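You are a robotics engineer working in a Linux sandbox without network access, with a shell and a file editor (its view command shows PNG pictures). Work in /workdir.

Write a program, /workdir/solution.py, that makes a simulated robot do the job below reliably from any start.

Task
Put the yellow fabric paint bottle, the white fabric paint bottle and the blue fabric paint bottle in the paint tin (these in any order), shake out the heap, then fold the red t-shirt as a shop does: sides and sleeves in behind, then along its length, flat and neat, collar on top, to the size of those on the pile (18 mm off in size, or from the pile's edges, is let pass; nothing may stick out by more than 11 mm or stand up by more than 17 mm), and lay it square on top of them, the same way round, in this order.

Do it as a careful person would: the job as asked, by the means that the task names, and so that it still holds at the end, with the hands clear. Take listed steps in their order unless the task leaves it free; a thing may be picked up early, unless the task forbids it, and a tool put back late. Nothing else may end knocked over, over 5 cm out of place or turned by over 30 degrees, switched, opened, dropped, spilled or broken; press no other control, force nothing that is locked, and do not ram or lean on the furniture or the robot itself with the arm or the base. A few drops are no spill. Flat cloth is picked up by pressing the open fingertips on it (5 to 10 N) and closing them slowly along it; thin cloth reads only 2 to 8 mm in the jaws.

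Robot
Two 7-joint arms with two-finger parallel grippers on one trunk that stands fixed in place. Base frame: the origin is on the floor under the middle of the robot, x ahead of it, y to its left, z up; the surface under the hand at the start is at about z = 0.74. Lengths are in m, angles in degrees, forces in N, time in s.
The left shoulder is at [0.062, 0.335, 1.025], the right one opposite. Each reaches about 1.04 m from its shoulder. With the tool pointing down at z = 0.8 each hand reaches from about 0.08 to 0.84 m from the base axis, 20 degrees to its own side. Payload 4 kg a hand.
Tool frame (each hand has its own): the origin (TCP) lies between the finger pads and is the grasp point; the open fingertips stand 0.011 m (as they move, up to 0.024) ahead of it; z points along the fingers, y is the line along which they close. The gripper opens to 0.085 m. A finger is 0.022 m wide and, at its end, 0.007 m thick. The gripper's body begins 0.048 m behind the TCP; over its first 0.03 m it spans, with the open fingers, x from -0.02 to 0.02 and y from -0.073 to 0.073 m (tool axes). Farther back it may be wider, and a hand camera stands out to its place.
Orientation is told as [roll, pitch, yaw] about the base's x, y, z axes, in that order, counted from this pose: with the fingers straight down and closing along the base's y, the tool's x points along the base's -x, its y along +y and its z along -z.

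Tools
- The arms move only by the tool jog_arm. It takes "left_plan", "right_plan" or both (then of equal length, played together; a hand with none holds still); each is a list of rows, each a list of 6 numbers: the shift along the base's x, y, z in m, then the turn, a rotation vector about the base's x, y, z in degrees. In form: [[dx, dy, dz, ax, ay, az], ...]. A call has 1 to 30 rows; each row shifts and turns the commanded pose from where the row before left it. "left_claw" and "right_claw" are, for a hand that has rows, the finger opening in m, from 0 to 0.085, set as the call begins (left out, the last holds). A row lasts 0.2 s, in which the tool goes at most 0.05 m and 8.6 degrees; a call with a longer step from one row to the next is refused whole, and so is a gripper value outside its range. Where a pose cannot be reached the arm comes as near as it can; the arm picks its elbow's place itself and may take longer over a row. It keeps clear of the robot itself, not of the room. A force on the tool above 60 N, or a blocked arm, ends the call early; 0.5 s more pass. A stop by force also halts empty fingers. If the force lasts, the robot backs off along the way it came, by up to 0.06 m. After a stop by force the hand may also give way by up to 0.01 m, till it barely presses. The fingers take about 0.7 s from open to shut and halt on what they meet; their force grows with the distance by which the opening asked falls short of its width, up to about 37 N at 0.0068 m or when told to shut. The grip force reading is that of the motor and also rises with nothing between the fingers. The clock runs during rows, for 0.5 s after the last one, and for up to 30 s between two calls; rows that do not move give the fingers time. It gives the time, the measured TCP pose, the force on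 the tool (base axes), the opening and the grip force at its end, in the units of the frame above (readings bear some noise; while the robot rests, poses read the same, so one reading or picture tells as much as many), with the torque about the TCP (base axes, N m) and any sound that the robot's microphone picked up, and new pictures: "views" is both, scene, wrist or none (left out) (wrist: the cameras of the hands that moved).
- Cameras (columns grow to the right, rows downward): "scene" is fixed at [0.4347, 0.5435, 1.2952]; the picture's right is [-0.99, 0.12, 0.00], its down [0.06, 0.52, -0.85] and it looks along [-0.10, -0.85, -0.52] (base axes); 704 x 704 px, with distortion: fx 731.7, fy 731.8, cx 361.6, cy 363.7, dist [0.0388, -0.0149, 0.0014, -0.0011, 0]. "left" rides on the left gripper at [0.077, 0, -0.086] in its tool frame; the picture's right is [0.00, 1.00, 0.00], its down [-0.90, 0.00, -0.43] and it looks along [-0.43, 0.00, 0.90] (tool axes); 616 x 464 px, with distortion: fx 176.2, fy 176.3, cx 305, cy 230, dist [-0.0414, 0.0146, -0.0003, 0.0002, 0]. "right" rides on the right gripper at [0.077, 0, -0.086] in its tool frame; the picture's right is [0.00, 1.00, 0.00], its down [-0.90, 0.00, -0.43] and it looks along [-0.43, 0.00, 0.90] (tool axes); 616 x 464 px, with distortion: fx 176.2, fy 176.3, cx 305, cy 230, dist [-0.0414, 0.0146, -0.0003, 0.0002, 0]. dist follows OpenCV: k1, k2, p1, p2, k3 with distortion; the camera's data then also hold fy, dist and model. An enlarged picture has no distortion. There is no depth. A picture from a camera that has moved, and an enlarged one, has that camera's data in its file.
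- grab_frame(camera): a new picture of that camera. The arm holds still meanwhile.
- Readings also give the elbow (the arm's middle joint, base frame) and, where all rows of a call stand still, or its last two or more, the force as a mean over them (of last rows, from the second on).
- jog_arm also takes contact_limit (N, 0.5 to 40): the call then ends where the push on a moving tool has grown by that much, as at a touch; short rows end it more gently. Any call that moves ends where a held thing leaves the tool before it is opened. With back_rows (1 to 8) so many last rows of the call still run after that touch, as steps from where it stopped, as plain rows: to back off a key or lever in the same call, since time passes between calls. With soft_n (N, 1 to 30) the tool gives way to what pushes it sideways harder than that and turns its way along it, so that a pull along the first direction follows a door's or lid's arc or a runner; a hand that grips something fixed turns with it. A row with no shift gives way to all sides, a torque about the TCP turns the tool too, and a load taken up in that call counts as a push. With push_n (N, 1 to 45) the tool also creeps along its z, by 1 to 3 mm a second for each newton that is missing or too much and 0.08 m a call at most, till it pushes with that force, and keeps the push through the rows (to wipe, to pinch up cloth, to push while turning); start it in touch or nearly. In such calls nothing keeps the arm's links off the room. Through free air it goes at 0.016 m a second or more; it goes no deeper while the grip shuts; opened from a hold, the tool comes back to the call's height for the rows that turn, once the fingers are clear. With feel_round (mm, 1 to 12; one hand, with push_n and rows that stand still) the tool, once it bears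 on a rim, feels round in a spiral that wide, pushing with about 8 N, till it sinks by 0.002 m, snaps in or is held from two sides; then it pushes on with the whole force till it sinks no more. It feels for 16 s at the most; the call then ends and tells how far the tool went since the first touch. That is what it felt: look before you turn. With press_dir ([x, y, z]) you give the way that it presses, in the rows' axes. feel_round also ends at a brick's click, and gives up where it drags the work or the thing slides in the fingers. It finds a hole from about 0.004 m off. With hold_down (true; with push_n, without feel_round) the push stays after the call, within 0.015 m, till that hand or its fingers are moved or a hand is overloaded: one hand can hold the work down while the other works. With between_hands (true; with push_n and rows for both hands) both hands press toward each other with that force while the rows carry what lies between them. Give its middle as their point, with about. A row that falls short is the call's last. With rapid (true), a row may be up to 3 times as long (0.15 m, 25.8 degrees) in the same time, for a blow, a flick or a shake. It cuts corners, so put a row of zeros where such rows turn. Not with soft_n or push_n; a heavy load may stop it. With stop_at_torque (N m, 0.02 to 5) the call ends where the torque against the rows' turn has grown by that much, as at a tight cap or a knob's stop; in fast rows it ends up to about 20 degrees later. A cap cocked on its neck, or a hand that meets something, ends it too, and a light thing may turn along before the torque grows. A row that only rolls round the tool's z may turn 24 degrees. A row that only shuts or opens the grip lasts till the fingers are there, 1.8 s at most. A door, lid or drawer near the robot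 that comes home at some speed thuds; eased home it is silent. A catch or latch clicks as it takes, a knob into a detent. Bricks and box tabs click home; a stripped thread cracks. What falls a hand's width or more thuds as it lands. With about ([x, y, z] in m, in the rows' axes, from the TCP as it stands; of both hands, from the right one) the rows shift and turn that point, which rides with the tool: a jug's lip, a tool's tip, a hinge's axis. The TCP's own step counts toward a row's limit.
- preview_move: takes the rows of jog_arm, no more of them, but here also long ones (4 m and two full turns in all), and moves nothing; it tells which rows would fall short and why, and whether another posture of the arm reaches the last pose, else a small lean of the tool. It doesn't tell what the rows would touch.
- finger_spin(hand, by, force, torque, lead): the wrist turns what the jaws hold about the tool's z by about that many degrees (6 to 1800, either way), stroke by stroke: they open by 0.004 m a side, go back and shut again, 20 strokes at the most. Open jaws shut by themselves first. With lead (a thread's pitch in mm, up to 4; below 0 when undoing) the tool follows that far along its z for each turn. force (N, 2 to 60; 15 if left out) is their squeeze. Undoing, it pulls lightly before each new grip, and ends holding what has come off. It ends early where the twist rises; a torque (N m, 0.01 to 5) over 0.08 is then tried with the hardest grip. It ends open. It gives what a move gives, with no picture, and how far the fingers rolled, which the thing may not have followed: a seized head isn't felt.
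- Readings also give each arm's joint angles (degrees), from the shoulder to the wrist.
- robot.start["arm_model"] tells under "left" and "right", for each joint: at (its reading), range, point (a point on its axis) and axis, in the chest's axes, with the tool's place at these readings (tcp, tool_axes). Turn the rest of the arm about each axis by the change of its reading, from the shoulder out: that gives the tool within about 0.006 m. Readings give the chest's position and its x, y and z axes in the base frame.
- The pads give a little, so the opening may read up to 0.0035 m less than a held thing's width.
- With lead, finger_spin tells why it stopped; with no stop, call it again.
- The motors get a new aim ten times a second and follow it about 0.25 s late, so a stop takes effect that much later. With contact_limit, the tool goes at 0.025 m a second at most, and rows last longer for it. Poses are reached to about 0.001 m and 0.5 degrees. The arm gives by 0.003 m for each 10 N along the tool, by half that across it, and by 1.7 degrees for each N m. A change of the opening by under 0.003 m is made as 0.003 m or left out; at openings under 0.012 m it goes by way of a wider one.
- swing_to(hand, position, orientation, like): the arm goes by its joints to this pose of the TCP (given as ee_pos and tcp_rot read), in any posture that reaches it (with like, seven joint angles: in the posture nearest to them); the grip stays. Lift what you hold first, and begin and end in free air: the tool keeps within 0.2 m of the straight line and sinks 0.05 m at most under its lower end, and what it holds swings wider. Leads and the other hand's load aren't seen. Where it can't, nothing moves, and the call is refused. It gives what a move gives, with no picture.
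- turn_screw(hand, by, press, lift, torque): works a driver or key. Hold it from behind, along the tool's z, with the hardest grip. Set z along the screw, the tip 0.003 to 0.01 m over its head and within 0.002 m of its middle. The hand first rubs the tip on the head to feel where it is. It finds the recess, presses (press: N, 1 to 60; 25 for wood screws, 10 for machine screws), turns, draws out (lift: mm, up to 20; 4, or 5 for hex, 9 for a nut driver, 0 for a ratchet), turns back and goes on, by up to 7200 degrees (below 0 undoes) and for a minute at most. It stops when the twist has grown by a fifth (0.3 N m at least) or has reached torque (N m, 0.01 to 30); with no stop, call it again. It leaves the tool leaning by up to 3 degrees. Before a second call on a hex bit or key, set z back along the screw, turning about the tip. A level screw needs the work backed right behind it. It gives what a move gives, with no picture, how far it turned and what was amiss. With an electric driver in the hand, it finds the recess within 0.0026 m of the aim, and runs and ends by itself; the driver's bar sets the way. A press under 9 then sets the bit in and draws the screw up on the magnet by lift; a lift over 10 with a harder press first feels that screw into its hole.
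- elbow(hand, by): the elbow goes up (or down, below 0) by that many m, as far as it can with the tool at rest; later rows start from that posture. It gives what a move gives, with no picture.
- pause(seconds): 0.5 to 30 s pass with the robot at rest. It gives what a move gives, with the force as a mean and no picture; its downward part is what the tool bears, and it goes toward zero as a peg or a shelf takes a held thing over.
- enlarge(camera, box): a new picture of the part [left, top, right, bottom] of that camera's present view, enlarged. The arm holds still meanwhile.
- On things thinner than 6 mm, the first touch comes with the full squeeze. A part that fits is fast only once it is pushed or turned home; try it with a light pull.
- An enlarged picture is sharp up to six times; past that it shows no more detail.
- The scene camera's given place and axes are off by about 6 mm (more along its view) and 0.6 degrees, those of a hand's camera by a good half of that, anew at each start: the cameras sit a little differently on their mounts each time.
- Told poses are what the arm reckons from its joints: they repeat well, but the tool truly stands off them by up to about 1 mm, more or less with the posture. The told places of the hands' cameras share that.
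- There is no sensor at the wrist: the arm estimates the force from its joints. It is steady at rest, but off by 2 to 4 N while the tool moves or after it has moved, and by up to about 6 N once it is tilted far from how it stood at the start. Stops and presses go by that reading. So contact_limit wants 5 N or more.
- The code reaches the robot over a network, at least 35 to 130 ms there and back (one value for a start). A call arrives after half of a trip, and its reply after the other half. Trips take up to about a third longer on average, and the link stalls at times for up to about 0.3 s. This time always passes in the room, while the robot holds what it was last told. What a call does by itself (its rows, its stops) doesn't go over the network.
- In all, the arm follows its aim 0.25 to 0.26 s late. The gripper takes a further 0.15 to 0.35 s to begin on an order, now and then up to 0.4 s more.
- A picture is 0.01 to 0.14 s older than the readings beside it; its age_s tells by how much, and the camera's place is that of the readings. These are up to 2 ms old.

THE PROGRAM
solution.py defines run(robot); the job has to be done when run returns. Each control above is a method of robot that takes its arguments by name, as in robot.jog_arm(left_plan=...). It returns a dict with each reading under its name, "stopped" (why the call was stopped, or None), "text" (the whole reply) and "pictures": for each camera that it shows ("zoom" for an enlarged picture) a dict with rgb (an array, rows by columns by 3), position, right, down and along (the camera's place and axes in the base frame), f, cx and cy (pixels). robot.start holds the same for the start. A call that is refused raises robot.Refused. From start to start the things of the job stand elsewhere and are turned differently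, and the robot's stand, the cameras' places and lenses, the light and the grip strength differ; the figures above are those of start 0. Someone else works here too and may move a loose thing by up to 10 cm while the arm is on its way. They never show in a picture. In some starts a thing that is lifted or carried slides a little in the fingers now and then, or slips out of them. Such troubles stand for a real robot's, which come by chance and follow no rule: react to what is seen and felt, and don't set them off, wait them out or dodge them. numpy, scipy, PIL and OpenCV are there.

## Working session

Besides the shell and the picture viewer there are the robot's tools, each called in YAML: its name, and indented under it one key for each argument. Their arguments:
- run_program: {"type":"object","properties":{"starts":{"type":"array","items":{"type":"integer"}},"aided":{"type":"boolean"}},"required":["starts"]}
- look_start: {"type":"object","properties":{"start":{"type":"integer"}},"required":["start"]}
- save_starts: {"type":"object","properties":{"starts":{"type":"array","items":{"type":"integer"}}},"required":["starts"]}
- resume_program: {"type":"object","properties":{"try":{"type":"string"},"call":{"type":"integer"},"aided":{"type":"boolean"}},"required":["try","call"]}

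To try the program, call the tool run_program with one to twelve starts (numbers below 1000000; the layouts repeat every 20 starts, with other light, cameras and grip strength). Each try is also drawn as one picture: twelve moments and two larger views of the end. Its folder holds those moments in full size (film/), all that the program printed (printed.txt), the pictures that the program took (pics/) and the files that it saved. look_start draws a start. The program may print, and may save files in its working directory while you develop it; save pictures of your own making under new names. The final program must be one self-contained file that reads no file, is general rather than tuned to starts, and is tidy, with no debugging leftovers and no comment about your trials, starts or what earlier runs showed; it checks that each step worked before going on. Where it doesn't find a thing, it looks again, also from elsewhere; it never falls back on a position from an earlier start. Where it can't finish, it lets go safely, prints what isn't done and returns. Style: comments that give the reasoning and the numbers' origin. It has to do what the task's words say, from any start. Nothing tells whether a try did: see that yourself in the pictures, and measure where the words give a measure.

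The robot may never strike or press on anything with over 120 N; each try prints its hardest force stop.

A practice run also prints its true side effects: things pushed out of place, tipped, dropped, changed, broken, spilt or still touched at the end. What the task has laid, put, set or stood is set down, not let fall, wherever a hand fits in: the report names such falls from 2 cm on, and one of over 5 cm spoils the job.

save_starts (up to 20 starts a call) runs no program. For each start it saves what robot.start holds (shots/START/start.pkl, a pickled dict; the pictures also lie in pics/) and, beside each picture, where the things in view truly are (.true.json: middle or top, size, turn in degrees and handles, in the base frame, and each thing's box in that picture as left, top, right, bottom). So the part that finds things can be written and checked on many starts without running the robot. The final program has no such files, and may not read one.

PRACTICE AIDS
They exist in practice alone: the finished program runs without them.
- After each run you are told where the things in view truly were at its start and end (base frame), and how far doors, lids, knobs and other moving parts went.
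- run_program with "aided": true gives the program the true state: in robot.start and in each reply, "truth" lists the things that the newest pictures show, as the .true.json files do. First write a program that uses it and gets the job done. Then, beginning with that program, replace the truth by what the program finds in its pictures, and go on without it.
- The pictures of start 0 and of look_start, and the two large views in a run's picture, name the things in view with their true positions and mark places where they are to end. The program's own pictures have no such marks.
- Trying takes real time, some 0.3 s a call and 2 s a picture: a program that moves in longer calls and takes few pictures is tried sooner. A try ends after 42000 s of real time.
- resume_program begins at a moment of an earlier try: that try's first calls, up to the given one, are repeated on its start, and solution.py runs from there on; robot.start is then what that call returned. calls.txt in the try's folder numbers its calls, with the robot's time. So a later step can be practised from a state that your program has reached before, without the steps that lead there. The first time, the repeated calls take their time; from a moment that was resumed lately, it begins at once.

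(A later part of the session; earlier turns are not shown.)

```bash
cd /workdir; cat src/d_move.py src/e_table.py
```

```text
# ---------------------------------------------------------------- moving the arms

FINGERTIP = 0.024                  # the shut fingertips stand this far ahead of the TCP
UPPER_ARM, FOREARM, HAND = 0.42, 0.314, 0.309 + FINGERTIP      # lengths from the arm model
READING_ZERO = np.diag([-1.0, 1.0, -1.0])     # the tool's axes at a reading of [0, 0, 0]
DOWN = np.diag([1.0, -1.0, -1.0])             # fingers down, camera towards +x
STILL = [0.0] * 6


def stop(xy, z, yaw, lean=(0.0, 0.0)):
    """A waypoint: the fingertips' place, the camera's heading, and the fingers' lean in degrees."""
    return np.array([xy[0], xy[1], z, yaw, lean[0], lean[1]], float)


def leaned(lean):
    return Rotation.from_rotvec([lean[1], -lean[0], 0], degrees=True).as_matrix()


def spun(yaw):
    return Rotation.from_euler("z", yaw, degrees=True).as_matrix() @ DOWN


class Arms:
    """Both arms, moved along waypoints."""

    def __init__(self, robot):
        self.robot, self.state = robot, robot.start
        chest = np.array(robot.start["chest position"])
        self.shoulder = {hand: chest + robot.start["arm_model"][hand]["point"][1] for hand in BOTH}
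        self.yaw = {hand: 0.0 for hand in BOTH}
        self.mount = {hand: np.zeros(6) for hand in BOTH}

    def bearing(self, hand, xy):
        return heading(np.asarray(xy[:2]) - self.shoulder[hand][:2])

    def reach(self, hand, xy):
        return np.linalg.norm(np.asarray(xy[:2]) - self.shoulder[hand][:2])

    def width(self, hand):
        return self.state[hand + "_width"]

    def measured(self, hand):
        axes = Rotation.from_euler("xyz", self.state[hand + "_tcp_rot"], degrees=True).as_matrix()
        return np.array(self.state[hand + "_ee_pos"]), axes @ READING_ZERO

    def here(self, hand, up=0.0):
        """The waypoint at which the hand stands, or one straight above it."""
        tcp, axes = self.measured(hand)
        fingers = axes[:, 2]
        lean = unit(fingers[:2]) * np.degrees(np.arccos(np.clip(-fingers[2], -1, 1)))
        yaw = heading((leaned(lean).T @ axes)[:, 0])
        tip = tcp + FINGERTIP * fingers
        return stop(tip, tip[2] + up, self.yaw[hand] + wrapped(yaw - self.yaw[hand]), lean)

    def pose(self, hand, point):
        """TCP and axes for a waypoint, the fingers leaning out or in only as far as reach demands.

        That keeps the elbow bent by 35 to 140 degrees (wrist 0.27 to 0.70 m from the shoulder)
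        and the wrist 14 degrees short of its limit.
        """
        extra = np.array(sorted(np.arange(-40, 90, 0.5), key=abs))
        leans = point[4:] + extra[:, None] * way(self.bearing(hand, point))
        size = np.maximum(np.linalg.norm(leans, axis=1), 1e-6)
        fingers = np.c_[leans * (np.sin(np.radians(size)) / size)[:, None], -np.cos(np.radians(size))]
        wrist = point[:3] - HAND * fingers - self.shoulder[hand]
        span, flat = np.linalg.norm(wrist, axis=1), np.linalg.norm(wrist[:, :2], axis=1)
        slope = np.arctan2(wrist[:, 2], flat) - np.arccos(
            np.clip((span ** 2 + FOREARM ** 2 - UPPER_ARM ** 2) / (2 * span * FOREARM), -1, 1))
        forearm = np.c_[wrist[:, :2] * (np.cos(slope) / flat)[:, None], np.sin(slope)]
        fits = (span > 0.27) & (span < 0.70) & ((forearm * fingers).sum(1) > np.cos(np.radians(103)))
        k = fits.argmax() if fits.any() else span.argmin()
        return point[:3] - FINGERTIP * fingers[k], leaned(leans[k]) @ spun(point[3])

    def jaws_across(self, hand, xy, across, later=()):
        """The camera heading that makes the jaws close along `across` with the least wrist roll.

        `later` lists (place, further turn) that the hand is to reach with the same grip.
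        """
        def roll(yaw):
            return max(abs(yaw + turn - self.bearing(hand, place)) for place, turn in ((xy, 0), *later))
        return min((wrapped(across + 90, 180) + k for k in (-180, 0, 180)), key=roll)

    def level_lean(self, hand, xy, yaw, least=0):
        """A lean about the jaws' own line, so that both fingertips meet the table together."""
        outwards = way(yaw) * np.sign(way(yaw) @ way(self.bearing(hand, xy)))
        for size in sorted(range(-30, 56, 2), key=lambda size: abs(size - least)):
            point = stop(xy, TABLE + 0.01, yaw, size * outwards)
            if abs(self.pose(hand, point)[1][2, 1]) < 0.02:
                break
        return point[4:]

    def rows(self, paths, step):
        """Rows for the hands, in step with each other, each within a row's limits."""
        tracks = {}
        for hand, path in paths.items():
            tracks[hand] = [self.here(hand)] + list(path)
        poses = {hand: [self.measured(hand)] for hand in paths}
        for leg in range(len(next(iter(paths.values())))):
            change = [track[leg + 1] - track[leg] for track in tracks.values()]
            count = max(int(max(np.linalg.norm(c[:3]) / 0.006, np.linalg.norm(c[3:]))) for c in change) + 1
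            for (hand, track), c in zip(tracks.items(), change):
                poses[hand] += [self.pose(hand, track[leg] + c * (k + 1) / count) for k in range(count)]
        turn = 8.4 * max(1, step / 0.05)
        pace = 1e-6
        for track in poses.values():
            places, axes = np.array([p for p, _ in track]), Rotation.from_matrix([r for _, r in track])
            pace = np.maximum(pace, np.maximum(np.linalg.norm(np.diff(places, axis=0), axis=1) / step,
                                               np.degrees((axes[1:] * axes[:-1].inv()).magnitude()) / turn))
        clock = np.r_[0, np.cumsum(pace)]
        ticks = np.linspace(0, clock[-1], int(clock[-1]) + 2)
        plans = {}
        for hand, track in poses.items():
            places = np.array([np.interp(ticks, clock, c) for c in np.array([p for p, _ in track]).T]).T
            axes = Slerp(clock, Rotation.from_matrix([r for _, r in track]))(ticks)
            plans[hand] = np.c_[np.diff(places, axis=0),
                                (axes[1:] * axes[:-1].inv()).as_rotvec(degrees=True)].tolist()
        return plans

    def jog(self, plans, claws=None, **options):
        options.update({hand + "_plan": plan for hand, plan in plans.items()})
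        options.update({hand + "_claw": width for hand, width in (claws or {}).items()})
        self.state = self.robot.jog_arm(**options)
        return not self.state["stopped"]

    def move(self, paths, step=0.049, claws=None, rest=0, **options):
        """Follow a list of waypoints with each hand, `step` metres a row. False if stopped."""
        plans = {hand: plan + [STILL] * rest for hand, plan in self.rows(paths, step).items()}
        if step > 0.05:
            options["rapid"] = True
        for hand, path in paths.items():
            self.yaw[hand] = (self.here(hand)[3] + path[-1][3]) / 2     # within half a turn of any stop
        return all(self.jog({hand: plan[first:first + 30] for hand, plan in plans.items()}, claws, **options)
                   for first in range(0, len(next(iter(plans.values()))), 30))

    def grip(self, claws, **options):
        return self.jog({hand: [STILL] for hand in claws}, claws, **options)

    def swing(self, hand, point, like):
        tcp, axes = self.pose(hand, point)
        reading = Rotation.from_matrix(axes @ READING_ZERO).as_euler("xyz", degrees=True)
        with suppress(self.robot.Refused):                      # the arm then keeps its posture
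            self.state = self.robot.swing_to(hand=hand, position=tcp.tolist(), orientation=reading.tolist(), like=like)
            self.yaw[hand] = point[3]

    def look(self, hand, middle, half, height):
        """An enlarged picture of a rectangle of the table from where that hand's camera is now."""
        tcp, axes = self.measured(hand)
        camera = dict(self.robot.start["pictures"][hand], position=tcp + axes @ [0.077, 0, -0.086],
                      right=axes[:, 1], down=axes @ [-0.903, 0, -0.43], along=axes @ [-0.43, 0, 0.903])
        rows, columns = camera["rgb"].shape[:2]
        corners = np.asarray(middle) + half * np.array([[1, 1], [1, -1], [-1, 1], [-1, -1]])
        pixels = project(camera, np.c_[corners, np.full(4, height)])
        first = np.clip(pixels.min(0), 0, [columns - 40, rows - 40])
        last = np.clip(pixels.max(0), first + 39, [columns - 1, rows - 1])
        reply = self.robot.enlarge(camera=hand, box=[int(n) for n in (*first, *last)])
        return remounted(reply["pictures"]["zoom"], self.mount[hand])


# ---------------------------------------------------------------- looking about

PARK = {"left": stop((0.50, 0.20), 1.0, -15), "right": stop((0.48, -0.33), 1.15, 0, (5, 0))}
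POSTURE = {"left": [20, 22, 0, 84, 0, 75, 0], "right": [0, 12, 0, 70, 0, 95, 0]}      # elbows up
CAMERA_OUT = 0.077                 # the hand's camera stands this far beside the fingers


class Stuck(Exception):
    """The job cannot go on."""


class Slipped(Exception):
    """The fingers missed or lost what they were to hold, or a move was stopped."""


class Untidy(Exception):
    """The shirt has not come to lie as the fold wants it."""


def park(arms):
    """Both hands open and high up: the left one aside, the right one's camera over the mat."""
    left, right = arms.here("left"), arms.here("right")
    left[:2] += np.clip(-0.22 - left[1], 0, 0.1) * unit([-0.2, 1])       # first out from under the right arm
    left[2], right[2] = max(left[2], 0.88), max(right[2], 0.92)
    arms.move({"left": [left, PARK["left"]], "right": [right, PARK["right"]]}, step=0.09,
              claws=dict.fromkeys(BOTH, 0.085), rest=1)
    for hand in BOTH:
        joints = arms.state[hand + "_joint angles"]
        if abs(joints[2]) > 35 or joints[5] < 10:                         # the elbow has wandered sideways
            arms.swing(hand, PARK[hand], POSTURE[hand])


def look_down(arms, hand, xy, z, half, yaw=0.0):
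    """A picture from straight above a place, with the fingertips at that height."""
    arms.move({hand: [stop(xy - CAMERA_OUT * way(yaw), z, yaw)]}, rest=1)
    return arms.look(hand, xy, half, 0.77)


def search(arms, hand, lookouts, z, half, find):
    """Look down on one place after another till `find` makes something of the picture."""
    for xy in lookouts:
        found = find(look_down(arms, hand, np.array(xy), z, half))
        if found is not None:
            return found
    return None


def calibrate(arms):
    """Find how the right camera sits on its mount, from three views of the mat."""
    pictures = []
    for yaw in (-85, 85, 0):
        arms.move({"right": [PARK["right"] + [0, 0, 0, yaw, 0, 0]]}, step=0.09, rest=2)
        pictures.append(arms.look("right", (0.56, -0.34), 0.36, TABLE))
    arms.mount["right"] = mount_error(pictures)
    note("mount", arms.mount["right"].round(4))  #D


# ---------------------------------------------------------------- the bottles

BOTTLE_LOOKOUTS = [(0.46, 0.0), (0.46, 0.12), (0.5, -0.2), (0.66, 0.0)]
BOTTLE_GRIP = 0.026                # 4 mm under the bottle's width squeezes it with about 22 N
BOTTLE_LOW, BOTTLE_HIGH = TABLE + 0.026, TABLE + 0.125     # at its shoulder; its foot above the others


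def holds_bottle(arms):
    return arms.width("left") > BOTTLE_GRIP + 0.002


def locate_bottle(arms, colour):
    def find(picture):
        tin = find_tin(picture)
        bottle = find_bottle(picture, colour, tin)[0]
        return tin and bottle and (tin, bottle)
    return search(arms, "left", BOTTLE_LOOKOUTS, 1.0, 0.24, find)


def across_tin(tin):
    """The hand's heading at which the jaws close across the tin, where there is room for them."""
    return wrapped(tin.axis + 90, 180) - 90


def take_bottle(arms, place, z, yaw, lean=(0, 0)):
    """Come down along the fingers, grip, and lift."""
    low = stop(place, z, yaw, lean)
    back = np.r_[-arms.pose("left", low)[1][:, 2], 0, 0, 0]
    arms.move({"left": [low + 0.08 * back]}, claws={"left": 0.06})
    if arms.move({"left": [low]}, contact_limit=8):
        arms.grip({"left": BOTTLE_GRIP})
    if not arms.move({"left": [stop(place, BOTTLE_HIGH, yaw, lean)]}, step=0.03) or not holds_bottle(arms):
        raise Slipped


def carry_bottle(arms, point):
    if not arms.move({"left": [point]}, step=0.03, rest=1) or not holds_bottle(arms):
        raise Slipped


def leave_bottle(arms, low):
    """Lower the bottle till it stands, open and rise. It may hang up to 2 cm lower than it was taken."""
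    carry_bottle(arms, low + [0, 0, 0.045, 0, 0, 0])
    arms.move({"left": [low]}, contact_limit=6)
    if arms.here("left")[2] > low[2] + 0.027:                   # that is the tin's rim or another bottle
        carry_bottle(arms, stop(low, BOTTLE_HIGH, low[3], low[4:]))
        return False
    arms.grip({"left": 0.046})
    back = np.r_[-arms.measured("left")[1][:, 2], 0, 0, 0]
    arms.move({"left": [arms.here("left") + 0.06 * back, stop(low, BOTTLE_HIGH, low[3])]})
    return True


def turn_bottle(arms, bottle, axis):
    """Turn a lying bottle where it lies."""
    turn = wrapped(axis - bottle.axis)
    yaw = arms.jaws_across("left", bottle.origin, bottle.axis + 90, [(bottle.origin, turn)])
    take_bottle(arms, bottle.origin, TABLE + 0.008, yaw)
    leave_bottle(arms, stop(bottle.origin, TABLE + 0.004, yaw + turn))


def stand_bottle(arms, bottle):
    """Take a lying bottle with the fingers leaning 55 degrees to its foot, and tip them back by 90."""
    yaw = wrapped(bottle.axis + 180)
    take_bottle(arms, bottle.origin + 0.02 * way(yaw), TABLE + 0.009, yaw, 55 * way(yaw))
    carry_bottle(arms, stop(bottle.origin, BOTTLE_HIGH, yaw, -35 * way(yaw)))
    leave_bottle(arms, stop(bottle.origin, TABLE + 0.003, yaw, -35 * way(yaw)))


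def move_bottle(arms, colour, place, tin, slot):
    """One go at a bottle. It is looked at anew right before it is taken, and so is the tin."""
    yaw = across_tin(tin)
    for _ in range(3):                                          # till the camera is straight above it
        picture = look_down(arms, "left", place, BOTTLE_HIGH, 0.13, yaw)
        bottle, length = find_bottle(picture, colour, tin)
        note("bottle", colour, bottle and (bottle.origin.round(3), round(bottle.axis)), round(length, 3))  #D
        if bottle is None:
            return
        if np.linalg.norm(bottle.origin - place) < 0.02:
            break
        place = bottle.origin
    if length > 0.05:                                           # a standing one is 0.03 across
        bottle = find_bottle(picture, colour, tin, TABLE + 0.018)[0] or bottle
        to_shoulder = arms.bearing("left", place) + 180
        if abs(wrapped(bottle.axis - to_shoulder)) > 35:
            return turn_bottle(arms, bottle, to_shoulder)
        return stand_bottle(arms, bottle)
    arms.move({"left": [stop(bottle.origin, BOTTLE_LOW + 0.08, yaw)]}, claws={"left": 0.06}, rest=1)
    again = find_bottle(arms.look("left", bottle.origin, 0.1, 0.77), colour, tin)[0]
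    note("again", again and again.origin.round(3))  #D
    if again is None or np.linalg.norm(again.origin - bottle.origin) > 0.015:
        return
    take_bottle(arms, bottle.origin, BOTTLE_LOW, yaw)
    for _ in range(4):
        carry_bottle(arms, stop(tin.origin + slot * way(yaw), BOTTLE_HIGH, yaw))
        seen = find_tin(arms.look("left", tin.origin, 0.17, 0.77))
        note("tin", tin.origin.round(3), round(tin.axis), seen and (seen.origin.round(3), round(seen.axis)))  #D
        if seen is None or np.linalg.norm(seen.origin - tin.origin) > 0.012:
            tin = search(arms, "left", BOTTLE_LOOKOUTS, 1.0, 0.24, find_tin) or tin
            yaw = across_tin(tin)
            carry_bottle(arms, stop(tin.origin + slot * way(yaw), BOTTLE_HIGH, yaw))
        if leave_bottle(arms, stop(tin.origin + slot * way(yaw), BOTTLE_LOW - 0.003, yaw)):
            return
    carry_bottle(arms, stop(bottle.origin, BOTTLE_HIGH, yaw))
    leave_bottle(arms, stop(bottle.origin, BOTTLE_LOW - 0.003, yaw))      # back where it stood


def bottles_into_tin(arms):
    """Stand the bottles in a row along the tin, 4 cm apart."""
    missing = []
    for colour, slot in (("white", 0.0), ("yellow", -0.04), ("blue", 0.04)):
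        for _ in range(8):
            tin, bottle = locate_bottle(arms, colour) or (None, None)
            note("locate", colour, tin and (tin.origin.round(3), round(tin.axis), bottle.origin.round(3)))  #D
            if tin is None or (abs(tin.spot(bottle.origin)) < TIN_SIZE / 2).all():
                break
            try:
                move_bottle(arms, colour, bottle.origin, tin, slot)
            except Slipped:
                note("SLIPPED")  #D
            arms.move({"left": [arms.here("left", 0.04)]}, claws={"left": 0.085})
        if tin is None or (abs(tin.spot(bottle.origin)) > TIN_SIZE / 2).any():
            missing.append(colour)
    if missing:
        raise Stuck("not seen in it: " + ", ".join(missing))


# ---------------------------------------------------------------- the tray with the pile

ASIDE = Lie((0.39, -0.865), 0)     # at the table's right end, clear of the spread shirt
TRAY_LOOKOUTS = [(0.44, -0.7), (0.46, -0.55), (0.48, -0.82), (0.68, -0.6), (0.68, -0.3)]


class Tray:
    """The tray under the pile, headed to the collars. It is slid aside, up to the folded shirt, and back."""

    def __init__(self, arms):
        self.arms = arms
        self.lie = self.pile = self.home = self.expected = None

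    def find(self, picture):
        """The pile and the tray. Under the red shirt the tray is also sought where it was left."""
        for is_cloth, height in ((is_green, PILE_TOP), (is_red, PILE_TOP + PACKET_TOP)):
            pile = find_pile(picture, is_cloth, height)
            lie = pile and find_tray(picture, pile)
            if lie:
                return pile, lie
        lie = self.expected and find_tray(picture, self.expected)
        return lie and (lie, lie)

    def locate(self):
        lookouts = ([self.expected.origin] if self.expected else []) + TRAY_LOOKOUTS
        found = search(self.arms, "right", lookouts, 1.08, 0.27, self.find)
        if found is None:
            raise Stuck("the pile is not to be seen")
        note("pile", *[(lie.origin.round(4), round(lie.axis, 1)) for lie in found])  #D
        self.pile, self.lie = found
        self.expected = self.lie

    def slide(self, route):
        """Slide it through a list of lies by the rim at the collar end, where the pile leaves most room."""
        def rim(x, y, axis):
            return stop([x, y] + (TRAY_SIZE[0] / 2 - 0.002) * way(axis), TABLE + 0.007, axis + 90)
        arms = self.arms
        lies = np.array([[*lie.origin, wrapped(lie.axis + 80) - 80] for lie in [self.lie] + route])
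        first = rim(*lies[0])
        arms.move({"right": [first + [0, 0, 0.15, 0, 0, 0], first + [0, 0, 0.015, 0, 0, 0]]}, claws={"right": 0.026})
        if arms.move({"right": [first]}, contact_limit=8) and arms.grip({"right": 0}) and arms.width("right") > 0.002:
            self.home, self.expected = self.home or self.lie, route[-1]
            arms.move({"right": [rim(*lie) for a, b in zip(lies, lies[1:])
                                 for lie in np.linspace(a, b, int(abs(a[2] - b[2]) / 10) + 2)[1:]]}, step=0.04)
        arms.grip({"right": 0.022})
        arms.move({"right": [arms.here("right", 0.13)]})

    def bring(self, route):
        """Slide it along the route, and on from wherever it stays behind."""
        for _ in range(5):
            self.locate()
            gaps = np.array([[np.linalg.norm(lie.origin - self.lie.origin), abs(wrapped(lie.axis - self.lie.axis))]
                             for lie in route])
            if (gaps[-1] < [0.015, 5]).all():
                return
            self.slide(route[(gaps @ [1, 0.002]).argmin():])    # a degree moves the rim by 2 mm
        raise Stuck("the tray does not slide to its place")
```

```bash
cd /workdir; cat src/f_cloth.py
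```

```text
# ---------------------------------------------------------------- handling cloth

SIDE = {"left": 1, "right": -1}
# Where the shirt is folded: the middle of its hem and its heading. Both arms reach all of it there.
WORK = Lie((0.285, -0.39), 15)


def survey(arms):
    """The shirt as the parked right hand sees it."""
    for middle, half in (((0.565, -0.34), 0.37), ((0.6, -0.4), 0.6)):
        shirt = Shirt(top_view(arms.look("right", middle, half, TABLE), TABLE + 0.005))
        if shirt.area > 0.015:                                  # a tight heap covers 0.028
            return shirt

    def find(picture):
        shirt = Shirt(top_view(picture, TABLE + 0.005))
        return shirt if shirt.area > 0.015 else None
    shirt = search(arms, "right", TRAY_LOOKOUTS, 1.08, 0.4, find)
    if shirt is None:
        raise Stuck("the red shirt is not to be seen")
    return shirt


def pinch(arms, grips, opening, leans=None, height=TABLE):
    """Press the open fingertips on the cloth with 7 N and close them. `grips` has (place, yaw) by hand."""
    paths = {}
    for hand, (place, yaw) in grips.items():
        lean = arms.level_lean(hand, place, yaw, (leans or {}).get(hand, 0))
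        z = height + 0.004 + 0.011 * np.sin(np.radians(np.linalg.norm(lean)))       # half a finger's width
        paths[hand] = [stop(place, level, yaw, lean) for level in (height + 0.13, z + 0.05, z)]
    arms.move(paths, claws=dict.fromkeys(grips, opening))
    if max(np.linalg.norm((arms.here(hand) - path[-1])[:3]) for hand, path in paths.items()) > 0.03:
        raise Slipped
    if height > TABLE + 0.02:                                   # on the tray the cloth's height is not known
        arms.move({hand: [arms.here(hand, TABLE + 0.005 - height)] for hand in grips}, contact_limit=6)
    arms.jog({hand: [STILL] * 3 for hand in grips}, push_n=7)
    arms.grip(dict.fromkeys(grips, 0), push_n=7)
    check_held(arms, grips)


def check_held(arms, hands):
    if min(arms.width(hand) for hand in hands) < 0.0008:        # empty jaws read 0, cloth 1.5 mm or more
        raise Slipped


def carry(arms, paths, holding=None, **options):
    if not arms.move(paths, **options):
        raise Slipped
    check_held(arms, holding or paths)


def release(arms, hands, opening=0.04):
    """Open just so far that the fingers stay on the cloth they held, and draw them out lengthwise."""
    arms.grip(dict.fromkeys(hands, opening))
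    arms.move({hand: [arms.here(hand, 0.015) - np.r_[0.03 * arms.measured(hand)[1][:, 2], 0, 0, 0]]
               for hand in hands})


def let_go(arms):
    """Bring down whatever cloth a hand still holds, open both hands and park them."""
    for hand in BOTH:
        point = arms.here(hand)
        if 0.0008 < arms.width(hand) < 0.015 and point[2] > TABLE + 0.1:
            other = BOTH[hand == "left"]
            paths = {hand: [stop((0.52, -0.33 + 0.1 * SIDE[hand]), TABLE + 0.08, point[3])]}
            paths[other] = [stop((0.52, -0.33 + 0.25 * SIDE[other]), TABLE + 0.15, arms.here(other)[3])]
            arms.move(paths)
    release(arms, BOTH, 0.06)
    park(arms)


def shake(arms, hands, depth):
    if not arms.jog({hand: [[0, 0, -depth, 0, 0, 0], STILL, [0, 0, depth, 0, 0, 0], STILL] for hand in hands},
                    rapid=True):
        raise Slipped


class Hold:
    """Both hands on the cloth, moved like the ends of a bar."""

    def __init__(self, arms, longest=1.0):
        self.arms, self.first = arms, {hand: arms.here(hand) for hand in BOTH}
        bar = self.first["left"] - self.first["right"]
        self.middle, self.line = (self.first["left"] + self.first["right"])[:2] / 2, heading(bar)
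        self.span = min(np.linalg.norm(bar[:3]), longest)

    def at(self, middle, height, line, lean=(0, 0)):
        return {hand: stop(middle + SIDE[hand] * self.span / 2 * way(line), TABLE + height,
                           self.first[hand][3] + wrapped(line - self.line), lean) for hand in BOTH}

    def follow(self, *stops, **options):
        carry(self.arms, {hand: [both[hand] for both in stops] for hand in BOTH}, **options)

    def shake_out(self, middle, height, line):
        """Lift the shirt clear of the table, and shake it once."""
        self.follow(self.at(self.middle, 0.14, self.line),
                    self.at((self.middle + middle) / 2, 0.8 * height, (self.line + line) / 2),
                    self.at(middle, height, line), step=0.07, rest=1)
        shake(self.arms, BOTH, 0.06)


# ---------------------------------------------------------------- shaking out

def lay_away(hold):
    """Lay the hanging shirt down away from the robot, as far out as both hands reach.

    It hangs 0.34 long between the cuffs; 6 cm of dragging turn its lower end out behind.
    """
    y = WORK.origin[1]
    hold.shake_out(np.array([0.28, y]), 0.42, 90)
    hold.follow(*(hold.at(np.array([x, y]), height, 90)
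                  for x, height in ((0.29, 0.34), (0.39, 0.30), (0.64, 0.05), (0.68, 0.014))))
    release(hold.arms, BOTH)


def lay_by_hem(hold):
    """Lay the shirt down towards the robot, collar first. It hangs 0.46 long from the hem's corners."""
    line, lean = WORK.axis + 90, 10 * way(WORK.axis)
    hold.shake_out(WORK.place([0.56, 0]), 0.53, line)
    hold.follow(*(hold.at(WORK.place([v, 0]), height, line, lean * (height < 0.1))
                  for v, height in ((0.555, 0.47), (0.43, 0.40), (0.37, 0.33), (0.10, 0.05), (0.05, 0.022),
                                    (0.02, 0.014))))
    release(hold.arms, BOTH)


def trail(arms):
    """Hang the shirt from the right hand, and draw it over the table so that its lowest end trails."""
    yaw, high = arms.here("right")[3], np.array([0.68, -0.05])
    carry(arms, {"right": [arms.here("right", 0.15), stop(high, 1.39, yaw)],
                 "left": [arms.here("left"), stop((0.5, 0.3), 1.05, -15)]}, ["right"], step=0.08, rest=1)
    shake(arms, ["right"], 0.08)
    carry(arms, {"right": [stop(high, 1.30, yaw), stop((0.55, -0.62), 0.84, yaw)],
                 "left": [arms.here("left"), stop((0.60, -0.05), 0.98, -35, (12, -10))]}, ["right"])
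    shirt, held = Shirt(top_view(arms.look("left", (0.65, -0.18), 0.25, TABLE), TABLE + 0.005)), arms.here("right")
    if shirt.area < 0.003:
        raise Slipped
    far = shirt.outline[np.linalg.norm(shirt.outline - held[:2], axis=1).argmax()]
    tail = shirt.tip(far, unit(far - held[:2]), 0.05, 0.04)
    note("tail", tail.round(3), np.linalg.norm(np.r_[tail, TABLE] - held[:3]).round(3))  #D
    return tail, np.linalg.norm(np.r_[tail, TABLE] - held[:3])


def hang(arms, place, across, least=1):
    """Whatever hangs lowest is a cuff or a hem corner. So hang the shirt from there in turn, till two
    such ends are in the hands; they lie over 0.41 apart. Then shake it out between them."""
    for count in range(1, 5):
        pinch(arms, {"right": (place, grip_yaw(arms, "right", place, across))}, 0.05)
        place, span = trail(arms)
        if span > 0.41 and count >= least or count == 4:
            break
        arms.move({"right": [arms.here("right", -0.06)], "left": [PARK["left"]]})
        release(arms, ["right"], 0.06)
        across = 0
    pinch(arms, {"left": (place, arms.bearing("left", place))}, 0.05)
    lay_away(Hold(arms, 0.52))


def grip_yaw(arms, hand, place, across, turn=0):
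    """Jaws closing along `across`; but far out, where the hand must lean, across its way from the shoulder."""
    bearing = arms.bearing(hand, place)
    if arms.reach(hand, place) > 0.70 and abs(wrapped(across + 90 - bearing, 180)) > 35:
        return bearing
    return arms.jaws_across(hand, place, across, [(WORK.place([0.25, 0.15 * SIDE[hand]]), turn)])


def within_reach(arms, places):
    """Leaning by 35 degrees a hand reaches 0.9 on the table; the arms must not cross."""
    return (5 < heading(places["left"] - places["right"]) < 165
            and all(arms.reach(hand, place) < 0.9 for hand, place in places.items()))


def take_both(arms, places, across, opening):
    turn = wrapped(WORK.axis + 90 - heading(places["left"] - places["right"]))
    pinch(arms, {hand: (place, grip_yaw(arms, hand, place, across, turn)) for hand, place in places.items()}, opening)


def take_hem(arms, lie, corners):
    inwards = unit(corners["right"] - corners["left"])
    take_both(arms, {hand: corner + 0.012 * way(lie.axis) + 0.016 * SIDE[hand] * inwards
                     for hand, corner in corners.items()}, lie.axis, 0.04)
    lay_by_hem(Hold(arms))


def take_cuffs(arms, _, cuffs):
    pinch(arms, {hand: (cuff, arms.bearing(hand, cuff)) for hand, cuff in cuffs.items()}, 0.045)
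    lay_away(Hold(arms, 0.52))


def neighbouring_ends(arms, shirt):
    """Of a shirt lying as a triangle: its apex and the nearer end of its long side, by hand."""
    outline = shirt.outline[::2]
    first, second = np.unravel_index(np.linalg.norm(outline[:, None] - outline, axis=2).argmax(), (len(outline),) * 2)
    apex = outline[abs((outline - outline[first]) @ turned(unit(outline[second] - outline[first]), 90)).argmax()]
    for end in sorted(outline[[first, second]], key=lambda end: np.linalg.norm(end - apex)):
        pair = [shirt.tip(point, unit(point - shirt.points.mean(0)), 0.03, 0.035) for point in (apex, end)]
        for places in (dict(zip(BOTH, pair)), dict(zip(BOTH, pair[::-1]))):
            if np.linalg.norm(end - apex) > 0.24 and within_reach(arms, places):
                return places
    return None


def spread_further(arms, shirt, done):
    """Do the move that opens this shirt most, and give its name.

    Laid down by the hem it is flat; laid down by the cuffs its hem is free. It comes to lie face
    down only if the right hand holds the wearer's right side, so else it is hung from that cuff.
    """
    left_side = -1 if shirt.shows_print() else 1
    chest_seen = shirt.shows_print() or shirt.area > 0.12 or shirt.area > 0.09 and shirt.shows(YOKE, 0.014) > 0.9
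    # A hem that lies rolled under stays so when it is taken again; hanging free, it unrolls.
    hem_helps = done[-3:] != ["hem"] * 3 and (done[-1:] != ["hem"] or shirt.shows(BOTTOM, 0.014) > 0.85)
    for name, free, find, take in (("hem", hem_helps and shirt.hem_is_free(), shirt.hem_corner, take_hem),
                                   ("cuffs", done[-2:] != ["cuffs"] * 2 and shirt.yoke_is_free(), shirt.cuff, take_cuffs)):
        if not free:
            continue
        for side in [left_side] if chest_seen else [1, -1]:
            places = {hand: find(side * SIDE[hand]) for hand in BOTH}
            if within_reach(arms, places):
                note("OP", name, places)  #D
                take(arms, shirt.lie, places)
                return name
        note("OP right cuff")  #D
        hang(arms, shirt.cuff(-left_side), shirt.lie.axis)
        return "hang"
    places = neighbouring_ends(arms, shirt) if shirt.area > 0.06 and done[-1:] != ["ends"] else None
    if places:
        note("OP ends", places)  #D
        take_both(arms, places, heading(places["left"] - places["right"]) + 90, 0.045)
        lay_by_hem(Hold(arms, 0.36))
        return "ends"
    middle = shirt.points.mean(0)
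    far = shirt.outline[np.linalg.norm(shirt.outline - middle, axis=1).argmax()]
    note("OP heap")  #D
    hang(arms, shirt.tip(far, unit(far - middle), 0.05, 0.04), heading(far - middle) + 90, 1 if shirt.area > 0.06 else 3)
    return "hang"


def spread(arms):
    """Shake the shirt out till it lies flat, face down, with its hem at the robot."""
    done = []
    for _ in range(14):
        shirt = survey(arms).match()
        describe("STATE", shirt)  #D
        if (shirt.lies_flat() and np.linalg.norm(shirt.lie.origin - WORK.origin) < 0.04
                and abs(wrapped(shirt.lie.axis - WORK.axis)) < 7):
            return shirt
        if overtime(): raise Stuck("overtime")  #D
        try:
            done.append(spread_further(arms, shirt, done))
            park(arms)
        except Slipped:
            note("SLIPPED")  #D
            done.append("slip")
            let_go(arms)
    raise Stuck("the shirt does not come to lie flat")
```

```bash
cd /workdir; cat src/g_fold.py
```

```text
# ---------------------------------------------------------------- folding

GATHER = 0.016                     # closing the jaws draws the whole shirt this far towards them
# The pile is 0.215 wide. The half with the hem is made narrower, so that the other half covers it.
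HEM_WIDTH, YOKE_WIDTH = 0.2, 0.215
STATIONS = np.arange(0.05, 0.42, 0.03)       # where the width is measured, from the hem up


def fold_over(arms, ends, leans):
    """Carry the pinched edge over to its place in an arch just under a half circle, and let go."""
    paths = {}
    for hand, end in ends.items():
        first = arms.here(hand)
        span, low = np.linalg.norm(end - first[:2]), TABLE + 0.014
        paths[hand] = [stop(first[:2] + share * (end - first[:2]), low + rise * span, first[3],
                            first[4:] + tilt * np.asarray(leans[hand]))
                       for share, rise, tilt in ((0.15, 0.2, 0), (0.5, 0.42, 0.5), (0.85, 0.19, 1), (1, 0.01, 1))]
    carry(arms, paths, step=0.035)
    release(arms, list(ends), 0.03)
    park(arms)


def sleeve_spot(shirt, side):
    """A spot just inside the sleeve's end, be that its cuff or a crease."""
    reach = sides(shirt.outline, shirt.lie, [0.337])[int(side < 0), 0]
    return np.array([0.337, side * min(abs(reach) - 0.014, 0.253)])


def hem_spot(shirt, side):
    """A spot that has a finger's width of cloth between it and the hem."""
    return shirt.lie.spot(shirt.hem_corner(side)) + [0.022, -0.01 * side]


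def across_grip(arms, hand, lie, spot):
    return lie.place(spot), arms.jaws_across(hand, lie.place(spot), lie.axis + 90)


def mirrored(spot, crease):
    """Where a spot comes to lie; never nearer the hem than 3 cm, lest the flap's corner stick out."""
    return np.array([max(spot[0], 0.028), 2 * crease - spot[1]])


def refit(arms, lie):
    shirt = survey(arms).match([lie])
    describe("FOLD", shirt)  #D
    return shirt


def fold_left_side(arms, shirt):
    """Both hands fold the left side in, one by the sleeve and one by the hem."""
    lie, spots = shirt.lie, {"left": sleeve_spot(shirt, 1), "right": hem_spot(shirt, 1)}
    note("left spots", spots)  #D
    pinch(arms, {hand: across_grip(arms, hand, lie, spot) for hand, spot in spots.items()}, 0.035)
    crease = (HEM_WIDTH + YOKE_WIDTH) / 4 + GATHER
    fold_over(arms, {hand: lie.place(mirrored(spot, crease)) for hand, spot in spots.items()},
              {"left": (0, 0), "right": 35 * way(lie.axis + 90)})         # the right hand leans out of the way
    shirt = refit(arms, Lie(lie.place([0, GATHER / 2]), lie.axis))
    if abs(sides(shirt.outline, shirt.lie, STATIONS)[0] - YOKE_WIDTH / 2).max() > 0.025:
        raise Slipped
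    return shirt


def fold_right_part(arms, shirt, spot, stations, width, lean):
    """The right hand alone folds in a part of the right side; the left one does not reach there."""
    lie = shirt.lie
    crease = sides(shirt.outline, lie, stations)[0].mean() - width - GATHER
    note("right spot", spot, crease)  #D
    pinch(arms, {"right": across_grip(arms, "right", lie, spot)}, 0.035)
    fold_over(arms, {"right": lie.place(mirrored(spot, crease))}, {"right": -lean * way(lie.axis + 90)})
    shirt = refit(arms, lie)
    if np.ptp(sides(shirt.outline, shirt.lie, stations), axis=0).min() > width + 0.03:
        raise Slipped
    return shirt


def fold_right_hem(arms, shirt):
    return fold_right_part(arms, shirt, hem_spot(shirt, -1), STATIONS[:2], HEM_WIDTH, 26)


def fold_right_sleeve(arms, shirt):
    return fold_right_part(arms, shirt, sleeve_spot(shirt, -1), STATIONS[-4:], YOKE_WIDTH, 35)


def reach_along(outline, lie, u, bound, width=0.005):
    """How far an outline goes along a lie's axis, at `u` beside it."""
    spots = lie.spot(outline)
    return bound(spots[abs(spots[:, 1] - u) < width, 0], default=np.nan)


def lower_half(arms, strip, lie):
    """How the half with the hem lies once the other half is lifted, which draws it along a little."""
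    outline = Shirt(top_view(arms.look("right", lie.place([0.04, 0]), 0.15, TABLE), TABLE + 0.005)).outline
    beside = np.linspace(-0.07, 0.07, 8)
    hem = np.array([reach_along(outline, lie, u, min) for u in beside])
    shift = np.median(sides(outline, lie, STATIONS[:3])[1] - sides(strip.outline, lie, STATIONS[:3])[1])
    note("HEM", hem.round(3), round(shift, 4), sides(outline, lie, STATIONS[:3]).round(3).tolist())  #D
    if not (abs(hem - 0.02) < 0.05).all() or abs(shift) > 0.025:          # the hem is hidden
        return Lie(lie.place([GATHER, 0]), lie.axis)
    slope, offset = np.polyfit(beside, hem, 1)
    turn = np.clip(-(slope + shift / 0.23) / 2, -0.07, 0.07)    # by the hem's slant and by its swing about the fold
    return Lie(lie.place([offset, shift - turn * STATIONS[1]]), lie.axis + np.degrees(turn))


def fold_lengthwise(arms, shirt):
    """Take the shoulders and lay the collar on the hem, the neck's tips level with it."""
    edges = sides(shirt.outline, shirt.lie, STATIONS)
    if abs(np.ptp(edges, axis=0) - YOKE_WIDTH).max() > 0.035:
        raise Untidy
    slope, offset = np.polyfit(STATIONS, edges.mean(0), 1)
    lie = Lie(shirt.lie.place([0, offset]), shirt.lie.axis + np.degrees(slope))
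    neck, spots = reach_along(shirt.outline, lie, 0, max, 0.09), {}
    for hand, edge in zip(BOTH, sides(shirt.outline, lie, [0.40])[:, 0]):
        u = edge - 0.022 * SIDE[hand]
        spots[hand] = np.array([reach_along(shirt.outline, lie, u, max) - V.get("ci", 0.012), u])
    note("STRIP", lie.origin.round(3), round(lie.axis, 1), sides(shirt.outline, lie, STATIONS).round(3).tolist(), neck, spots)  #D
    # One finger stands beyond the shoulder and one on the flap, so that the jaws take all layers.
    pinch(arms, {hand: (lie.place(spot), lie.axis - 90) for hand, spot in spots.items()}, V.get("cw", 0.05),
          {"left": 28, "right": -10})
    first = {hand: arms.here(hand) for hand in BOTH}
    leans = {"left": turned([4, -26], lie.axis), "right": turned([15, 14], lie.axis)}     # the wrists apart
    carry(arms, {hand: [stop(lie.place(spot - [back, 0]), TABLE + height, first[hand][3],
                             first[hand][4:] + tilt * (leans[hand] - first[hand][4:]))
                        for back, height, tilt in ((0.015, 0.105, 0), (0.08, 0.15, 0.3), (0.27, 0.15, 1))]
                 for hand, spot in spots.items()}, step=0.04, rest=1)
    lie = lower_half(arms, shirt, lie)
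    ends = {hand: np.array([neck - spot[0] + V.get("short", 0.003), spot[1] + 0.004 * SIDE[hand]]) for hand, spot in spots.items()}
    carry(arms, {hand: [stop(lie.place(end + [ahead, 0]), TABLE + height, first[hand][3], leans[hand])
                        for ahead, height in ((0.07, 0.12), (0.02, 0.047), (0, 0.022))]
                 for hand, end in ends.items()}, step=0.035)
    release(arms, BOTH, 0.03)
    park(arms)
    return Packet(arms, Lie(lie.place([PILE_SIZE[0] / 2, 0]), lie.axis), TABLE)


class Packet:
    """The folded shirt from straight above, and the rectangle round it, headed to its fold."""

    def __init__(self, arms, expected, ground):
        self.shirt = Shirt(top_view(look_down(arms, "right", expected.origin, 1.08, 0.19), ground + 0.015))
        self.outline = self.shirt.outline
        if self.shirt.area < 0.6 * PILE_SIZE.prod():
            raise Untidy
        self.box, self.size = squared_box(self.outline, expected.axis)
        note("PACKET", self.box.origin.round(3), round(self.box.axis, 1), self.size.round(3), self.sticks_out().round(3), self.faults())  #D
        if self.size.max() > 0.28:                              # wider than the tray
            raise Untidy

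    def sticks_out(self):
        """For each edge: how far its outermost point stands beyond the outer third of its run."""
        shares = np.linspace(-0.42, 0.42, 15)
        runs = abs(np.r_[sides(self.outline, self.box, shares * self.size[0]),
                         sides(self.outline, Lie(self.box.origin, self.box.axis + 90), shares * self.size[1])])
        return np.repeat(self.size[::-1] - CELL, 2) / 2 - np.percentile(runs, 67, axis=1)

    def faults(self, goal=None):
        """What is amiss by the task's measures, less 1 or 2 mm for the camera."""
        star = self.box.spot(GRID[is_yellow(self.shirt.view) & self.shirt.mask])
        found = {"is not of the pile's size": abs(self.size - PILE_SIZE).max() > 0.017,
                 "has a part that sticks out": self.sticks_out().max() > 0.01,
                 "does not have its front on top": len(star) < 200 or abs(star[:, 1].mean()) > 0.025}
        if goal:
            spots = goal.spot(self.outline)
            found["is not square on the pile"] = abs([-spots.min(0), spots.max(0)] - PILE_SIZE / 2).max() > 0.016
        return [fault for fault, present in found.items() if present]


def attempt(arms, step, shirt):
    """Do a folding step; again if the cloth slips and is left much as it lay."""
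    for _ in range(3):
        try:
            return step(arms, shirt)
        except Slipped:
            note("SLIPPED")  #D
            let_go(arms)
            before, shirt = shirt, refit(arms, shirt.lie)
            if (before.mask ^ shirt.mask).sum() * CELL ** 2 > 0.015:      # a tenth of the shirt
                break
    raise Untidy


def fold(arms):
    """Shake the shirt out and fold it. None if it has not come to a packet."""
    with suppress(Untidy):
        shirt = spread(arms)
        for step in (fold_left_side, *(fold_right_hem, fold_right_sleeve)[::V.get("order", 1)]):
            shirt = attempt(arms, step, shirt)
        packet = attempt(arms, fold_lengthwise, shirt)
        stereo(arms, "packet", packet.box.origin, 0.17)  #D
        return packet
    note("UNTIDY")  #D
    return None


# ---------------------------------------------------------------- onto the pile

def dock_route(packet):
    """The tray's way round the far side of the folded shirt, to lie before its fold, turned to match.

    Turning, the tray sweeps a circle of 0.21, so it turns at the right, clear of the shirt.
    """
    dock = Lie(packet.box.place([packet.size[0] / 2 + 0.035 + TRAY_SIZE[0] / 2, 0]), packet.box.axis + 180)
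    return [ASIDE, Lie((0.42, -0.79), 0), Lie((0.48, -0.75), -120), Lie((0.59, -0.73), -120), Lie((0.707, -0.525), -120),
            Lie((0.79, -0.38), -120), Lie(dock.place([-0.05, 0]), dock.axis), dock]


def drag_onto_pile(arms, packet, goal):
    """Draw the folded shirt onto the pile by its fold.

    The hands go so high that it hardly rubs the pile's top shirt, yet its collar end stays down,
    which keeps the flaps in. Then they come down in an arc, as it settles from that end on.
    """
    box, spots = packet.box, {}
    for hand, edge in zip(BOTH, sides(packet.outline, box, [0.08])[:, 0]):
        u = edge - 0.025 * SIDE[hand]
        spots[hand] = np.array([reach_along(packet.outline, box, u, max) - 0.007, u])
    note("drag spots", spots)  #D
    pinch(arms, {hand: (box.place(spot), box.axis - 90) for hand, spot in spots.items()}, 0.03,
          {"left": 20, "right": -10}, TABLE + 0.002)
    paths, ramp = {}, V.get("ramp", 0.145)
    for hand, spot in spots.items():
        first, turn = arms.here(hand), wrapped(goal.axis - box.axis)
        paths[hand] = [arms.here(hand, 0.035), stop(box.place(spot + [0.03, 0]), PILE_TOP + 0.04, first[3], first[4:])]
        paths[hand] += [stop(goal.place(spot - [back + V.get("back", 0.005), 0]), PILE_TOP + height, first[3] + turn, first[4:])
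                        for back, height in ((0.17, ramp), (0.09, ramp), (0.04, 0.075), (0.012, 0.035), (0, 0.014))]
    carry(arms, paths, step=0.03)
    release(arms, BOTH, 0.035)
    park(arms)


def lay_on_pile(arms, packet, pile):
    """Gives what is amiss with the shirt as it lies in the end."""
    goal = Lie(pile.origin, pile.axis + 180)
    with suppress(Untidy):
        for _ in range(3):
            packet = Packet(arms, packet.box, TABLE)
            try:
                drag_onto_pile(arms, packet, goal)
                laid = Packet(arms, goal, PILE_TOP)
                note("LAID", goal.spot(laid.box.origin).round(3), round(laid.box.axis - goal.axis, 1), goal.spot(laid.outline).min(0).round(3), goal.spot(laid.outline).max(0).round(3), laid.faults(goal))  #D
                stereo(arms, "laid", goal.origin, 0.19)  #D
                return laid.faults(goal)
            except Slipped:
                note("SLIPPED")  #D
                let_go(arms)
    return ["slipped on its way to the pile"]


def back_onto_mat(arms, tray):
    """Lift the shirt off the tray by its near end, and let it down as a heap before the robot."""
    for _ in range(4):
        park(arms)
        shirt = survey(arms)
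        if not (abs(tray.spot(shirt.points)) < TRAY_SIZE / 2 + 0.01).all(1).any():
            return
        place = shirt.tip(WORK.origin, -way(WORK.axis), 1, 0.04)
        try:
            pinch(arms, {"right": (place, arms.bearing("right", place))}, 0.03, height=PILE_TOP + 0.04)
            yaw, heap = arms.here("right")[3], WORK.place([0.08, 0])
            carry(arms, {"right": [stop(place, 1.15, yaw), stop(heap, 1.3, yaw), stop(heap, TABLE + 0.06, yaw)]})
            release(arms, ["right"], 0.06)
        except Slipped:
            let_go(arms)
    raise Stuck("it does not come off the tray to be folded anew")


def shirt_onto_pile(arms, tray):
    """What comes out untidy is shaken out and folded anew, twice at the most."""
    tray.bring([ASIDE])
    park(arms)
    calibrate(arms)
    for spare in (2, 1, 0):
        park(arms)
        packet, faults = fold(arms), ["does not fold neatly"]
        if V.get("lenient") and packet: spare = 0  #D
        if packet is None or spare and packet.faults():
            continue
        route = dock_route(packet)
        tray.bring(route)
        faults = lay_on_pile(arms, packet, tray.pile)
        if V.get("takeoff"): faults, spare = ["test"], 1  #D
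        if not faults:
            return
        if spare:
            back_onto_mat(arms, tray.lie)
            tray.bring(route[::-1])
        if V.get("lenient"): break  #D
    raise Stuck("it " + " and ".join(faults))


def tray_home(arms, tray):
    """Back to where it stood, turning over the middle of the table's right half."""
    if tray.home:
        tray.bring([Lie((0.56, -0.5), WORK.axis + 180), Lie((0.47, -0.66), tray.home.axis), tray.home])
        stereo(arms, "home", tray.home.origin, 0.19)  #D


def job(robot):
    arms = Arms(robot)
    tray = Tray(arms)
    for hand in BOTH:
        arms.swing(hand, PARK[hand], POSTURE[hand])
    for aim, step in (("The bottles are not all in the tin", lambda: bottles_into_tin(arms)),
                      ("The red shirt is not folded and laid on the pile as asked", lambda: shirt_onto_pile(arms, tray)),
                      ("The tray is not back in its place", lambda: tray_home(arms, tray))):
        try:
            step()
        except (Stuck, robot.Refused) as reason:
            print(f"{aim}: {reason}.")
            note(f"{aim}: {reason}.")  #D
            let_go(arms)
        park(arms)
```

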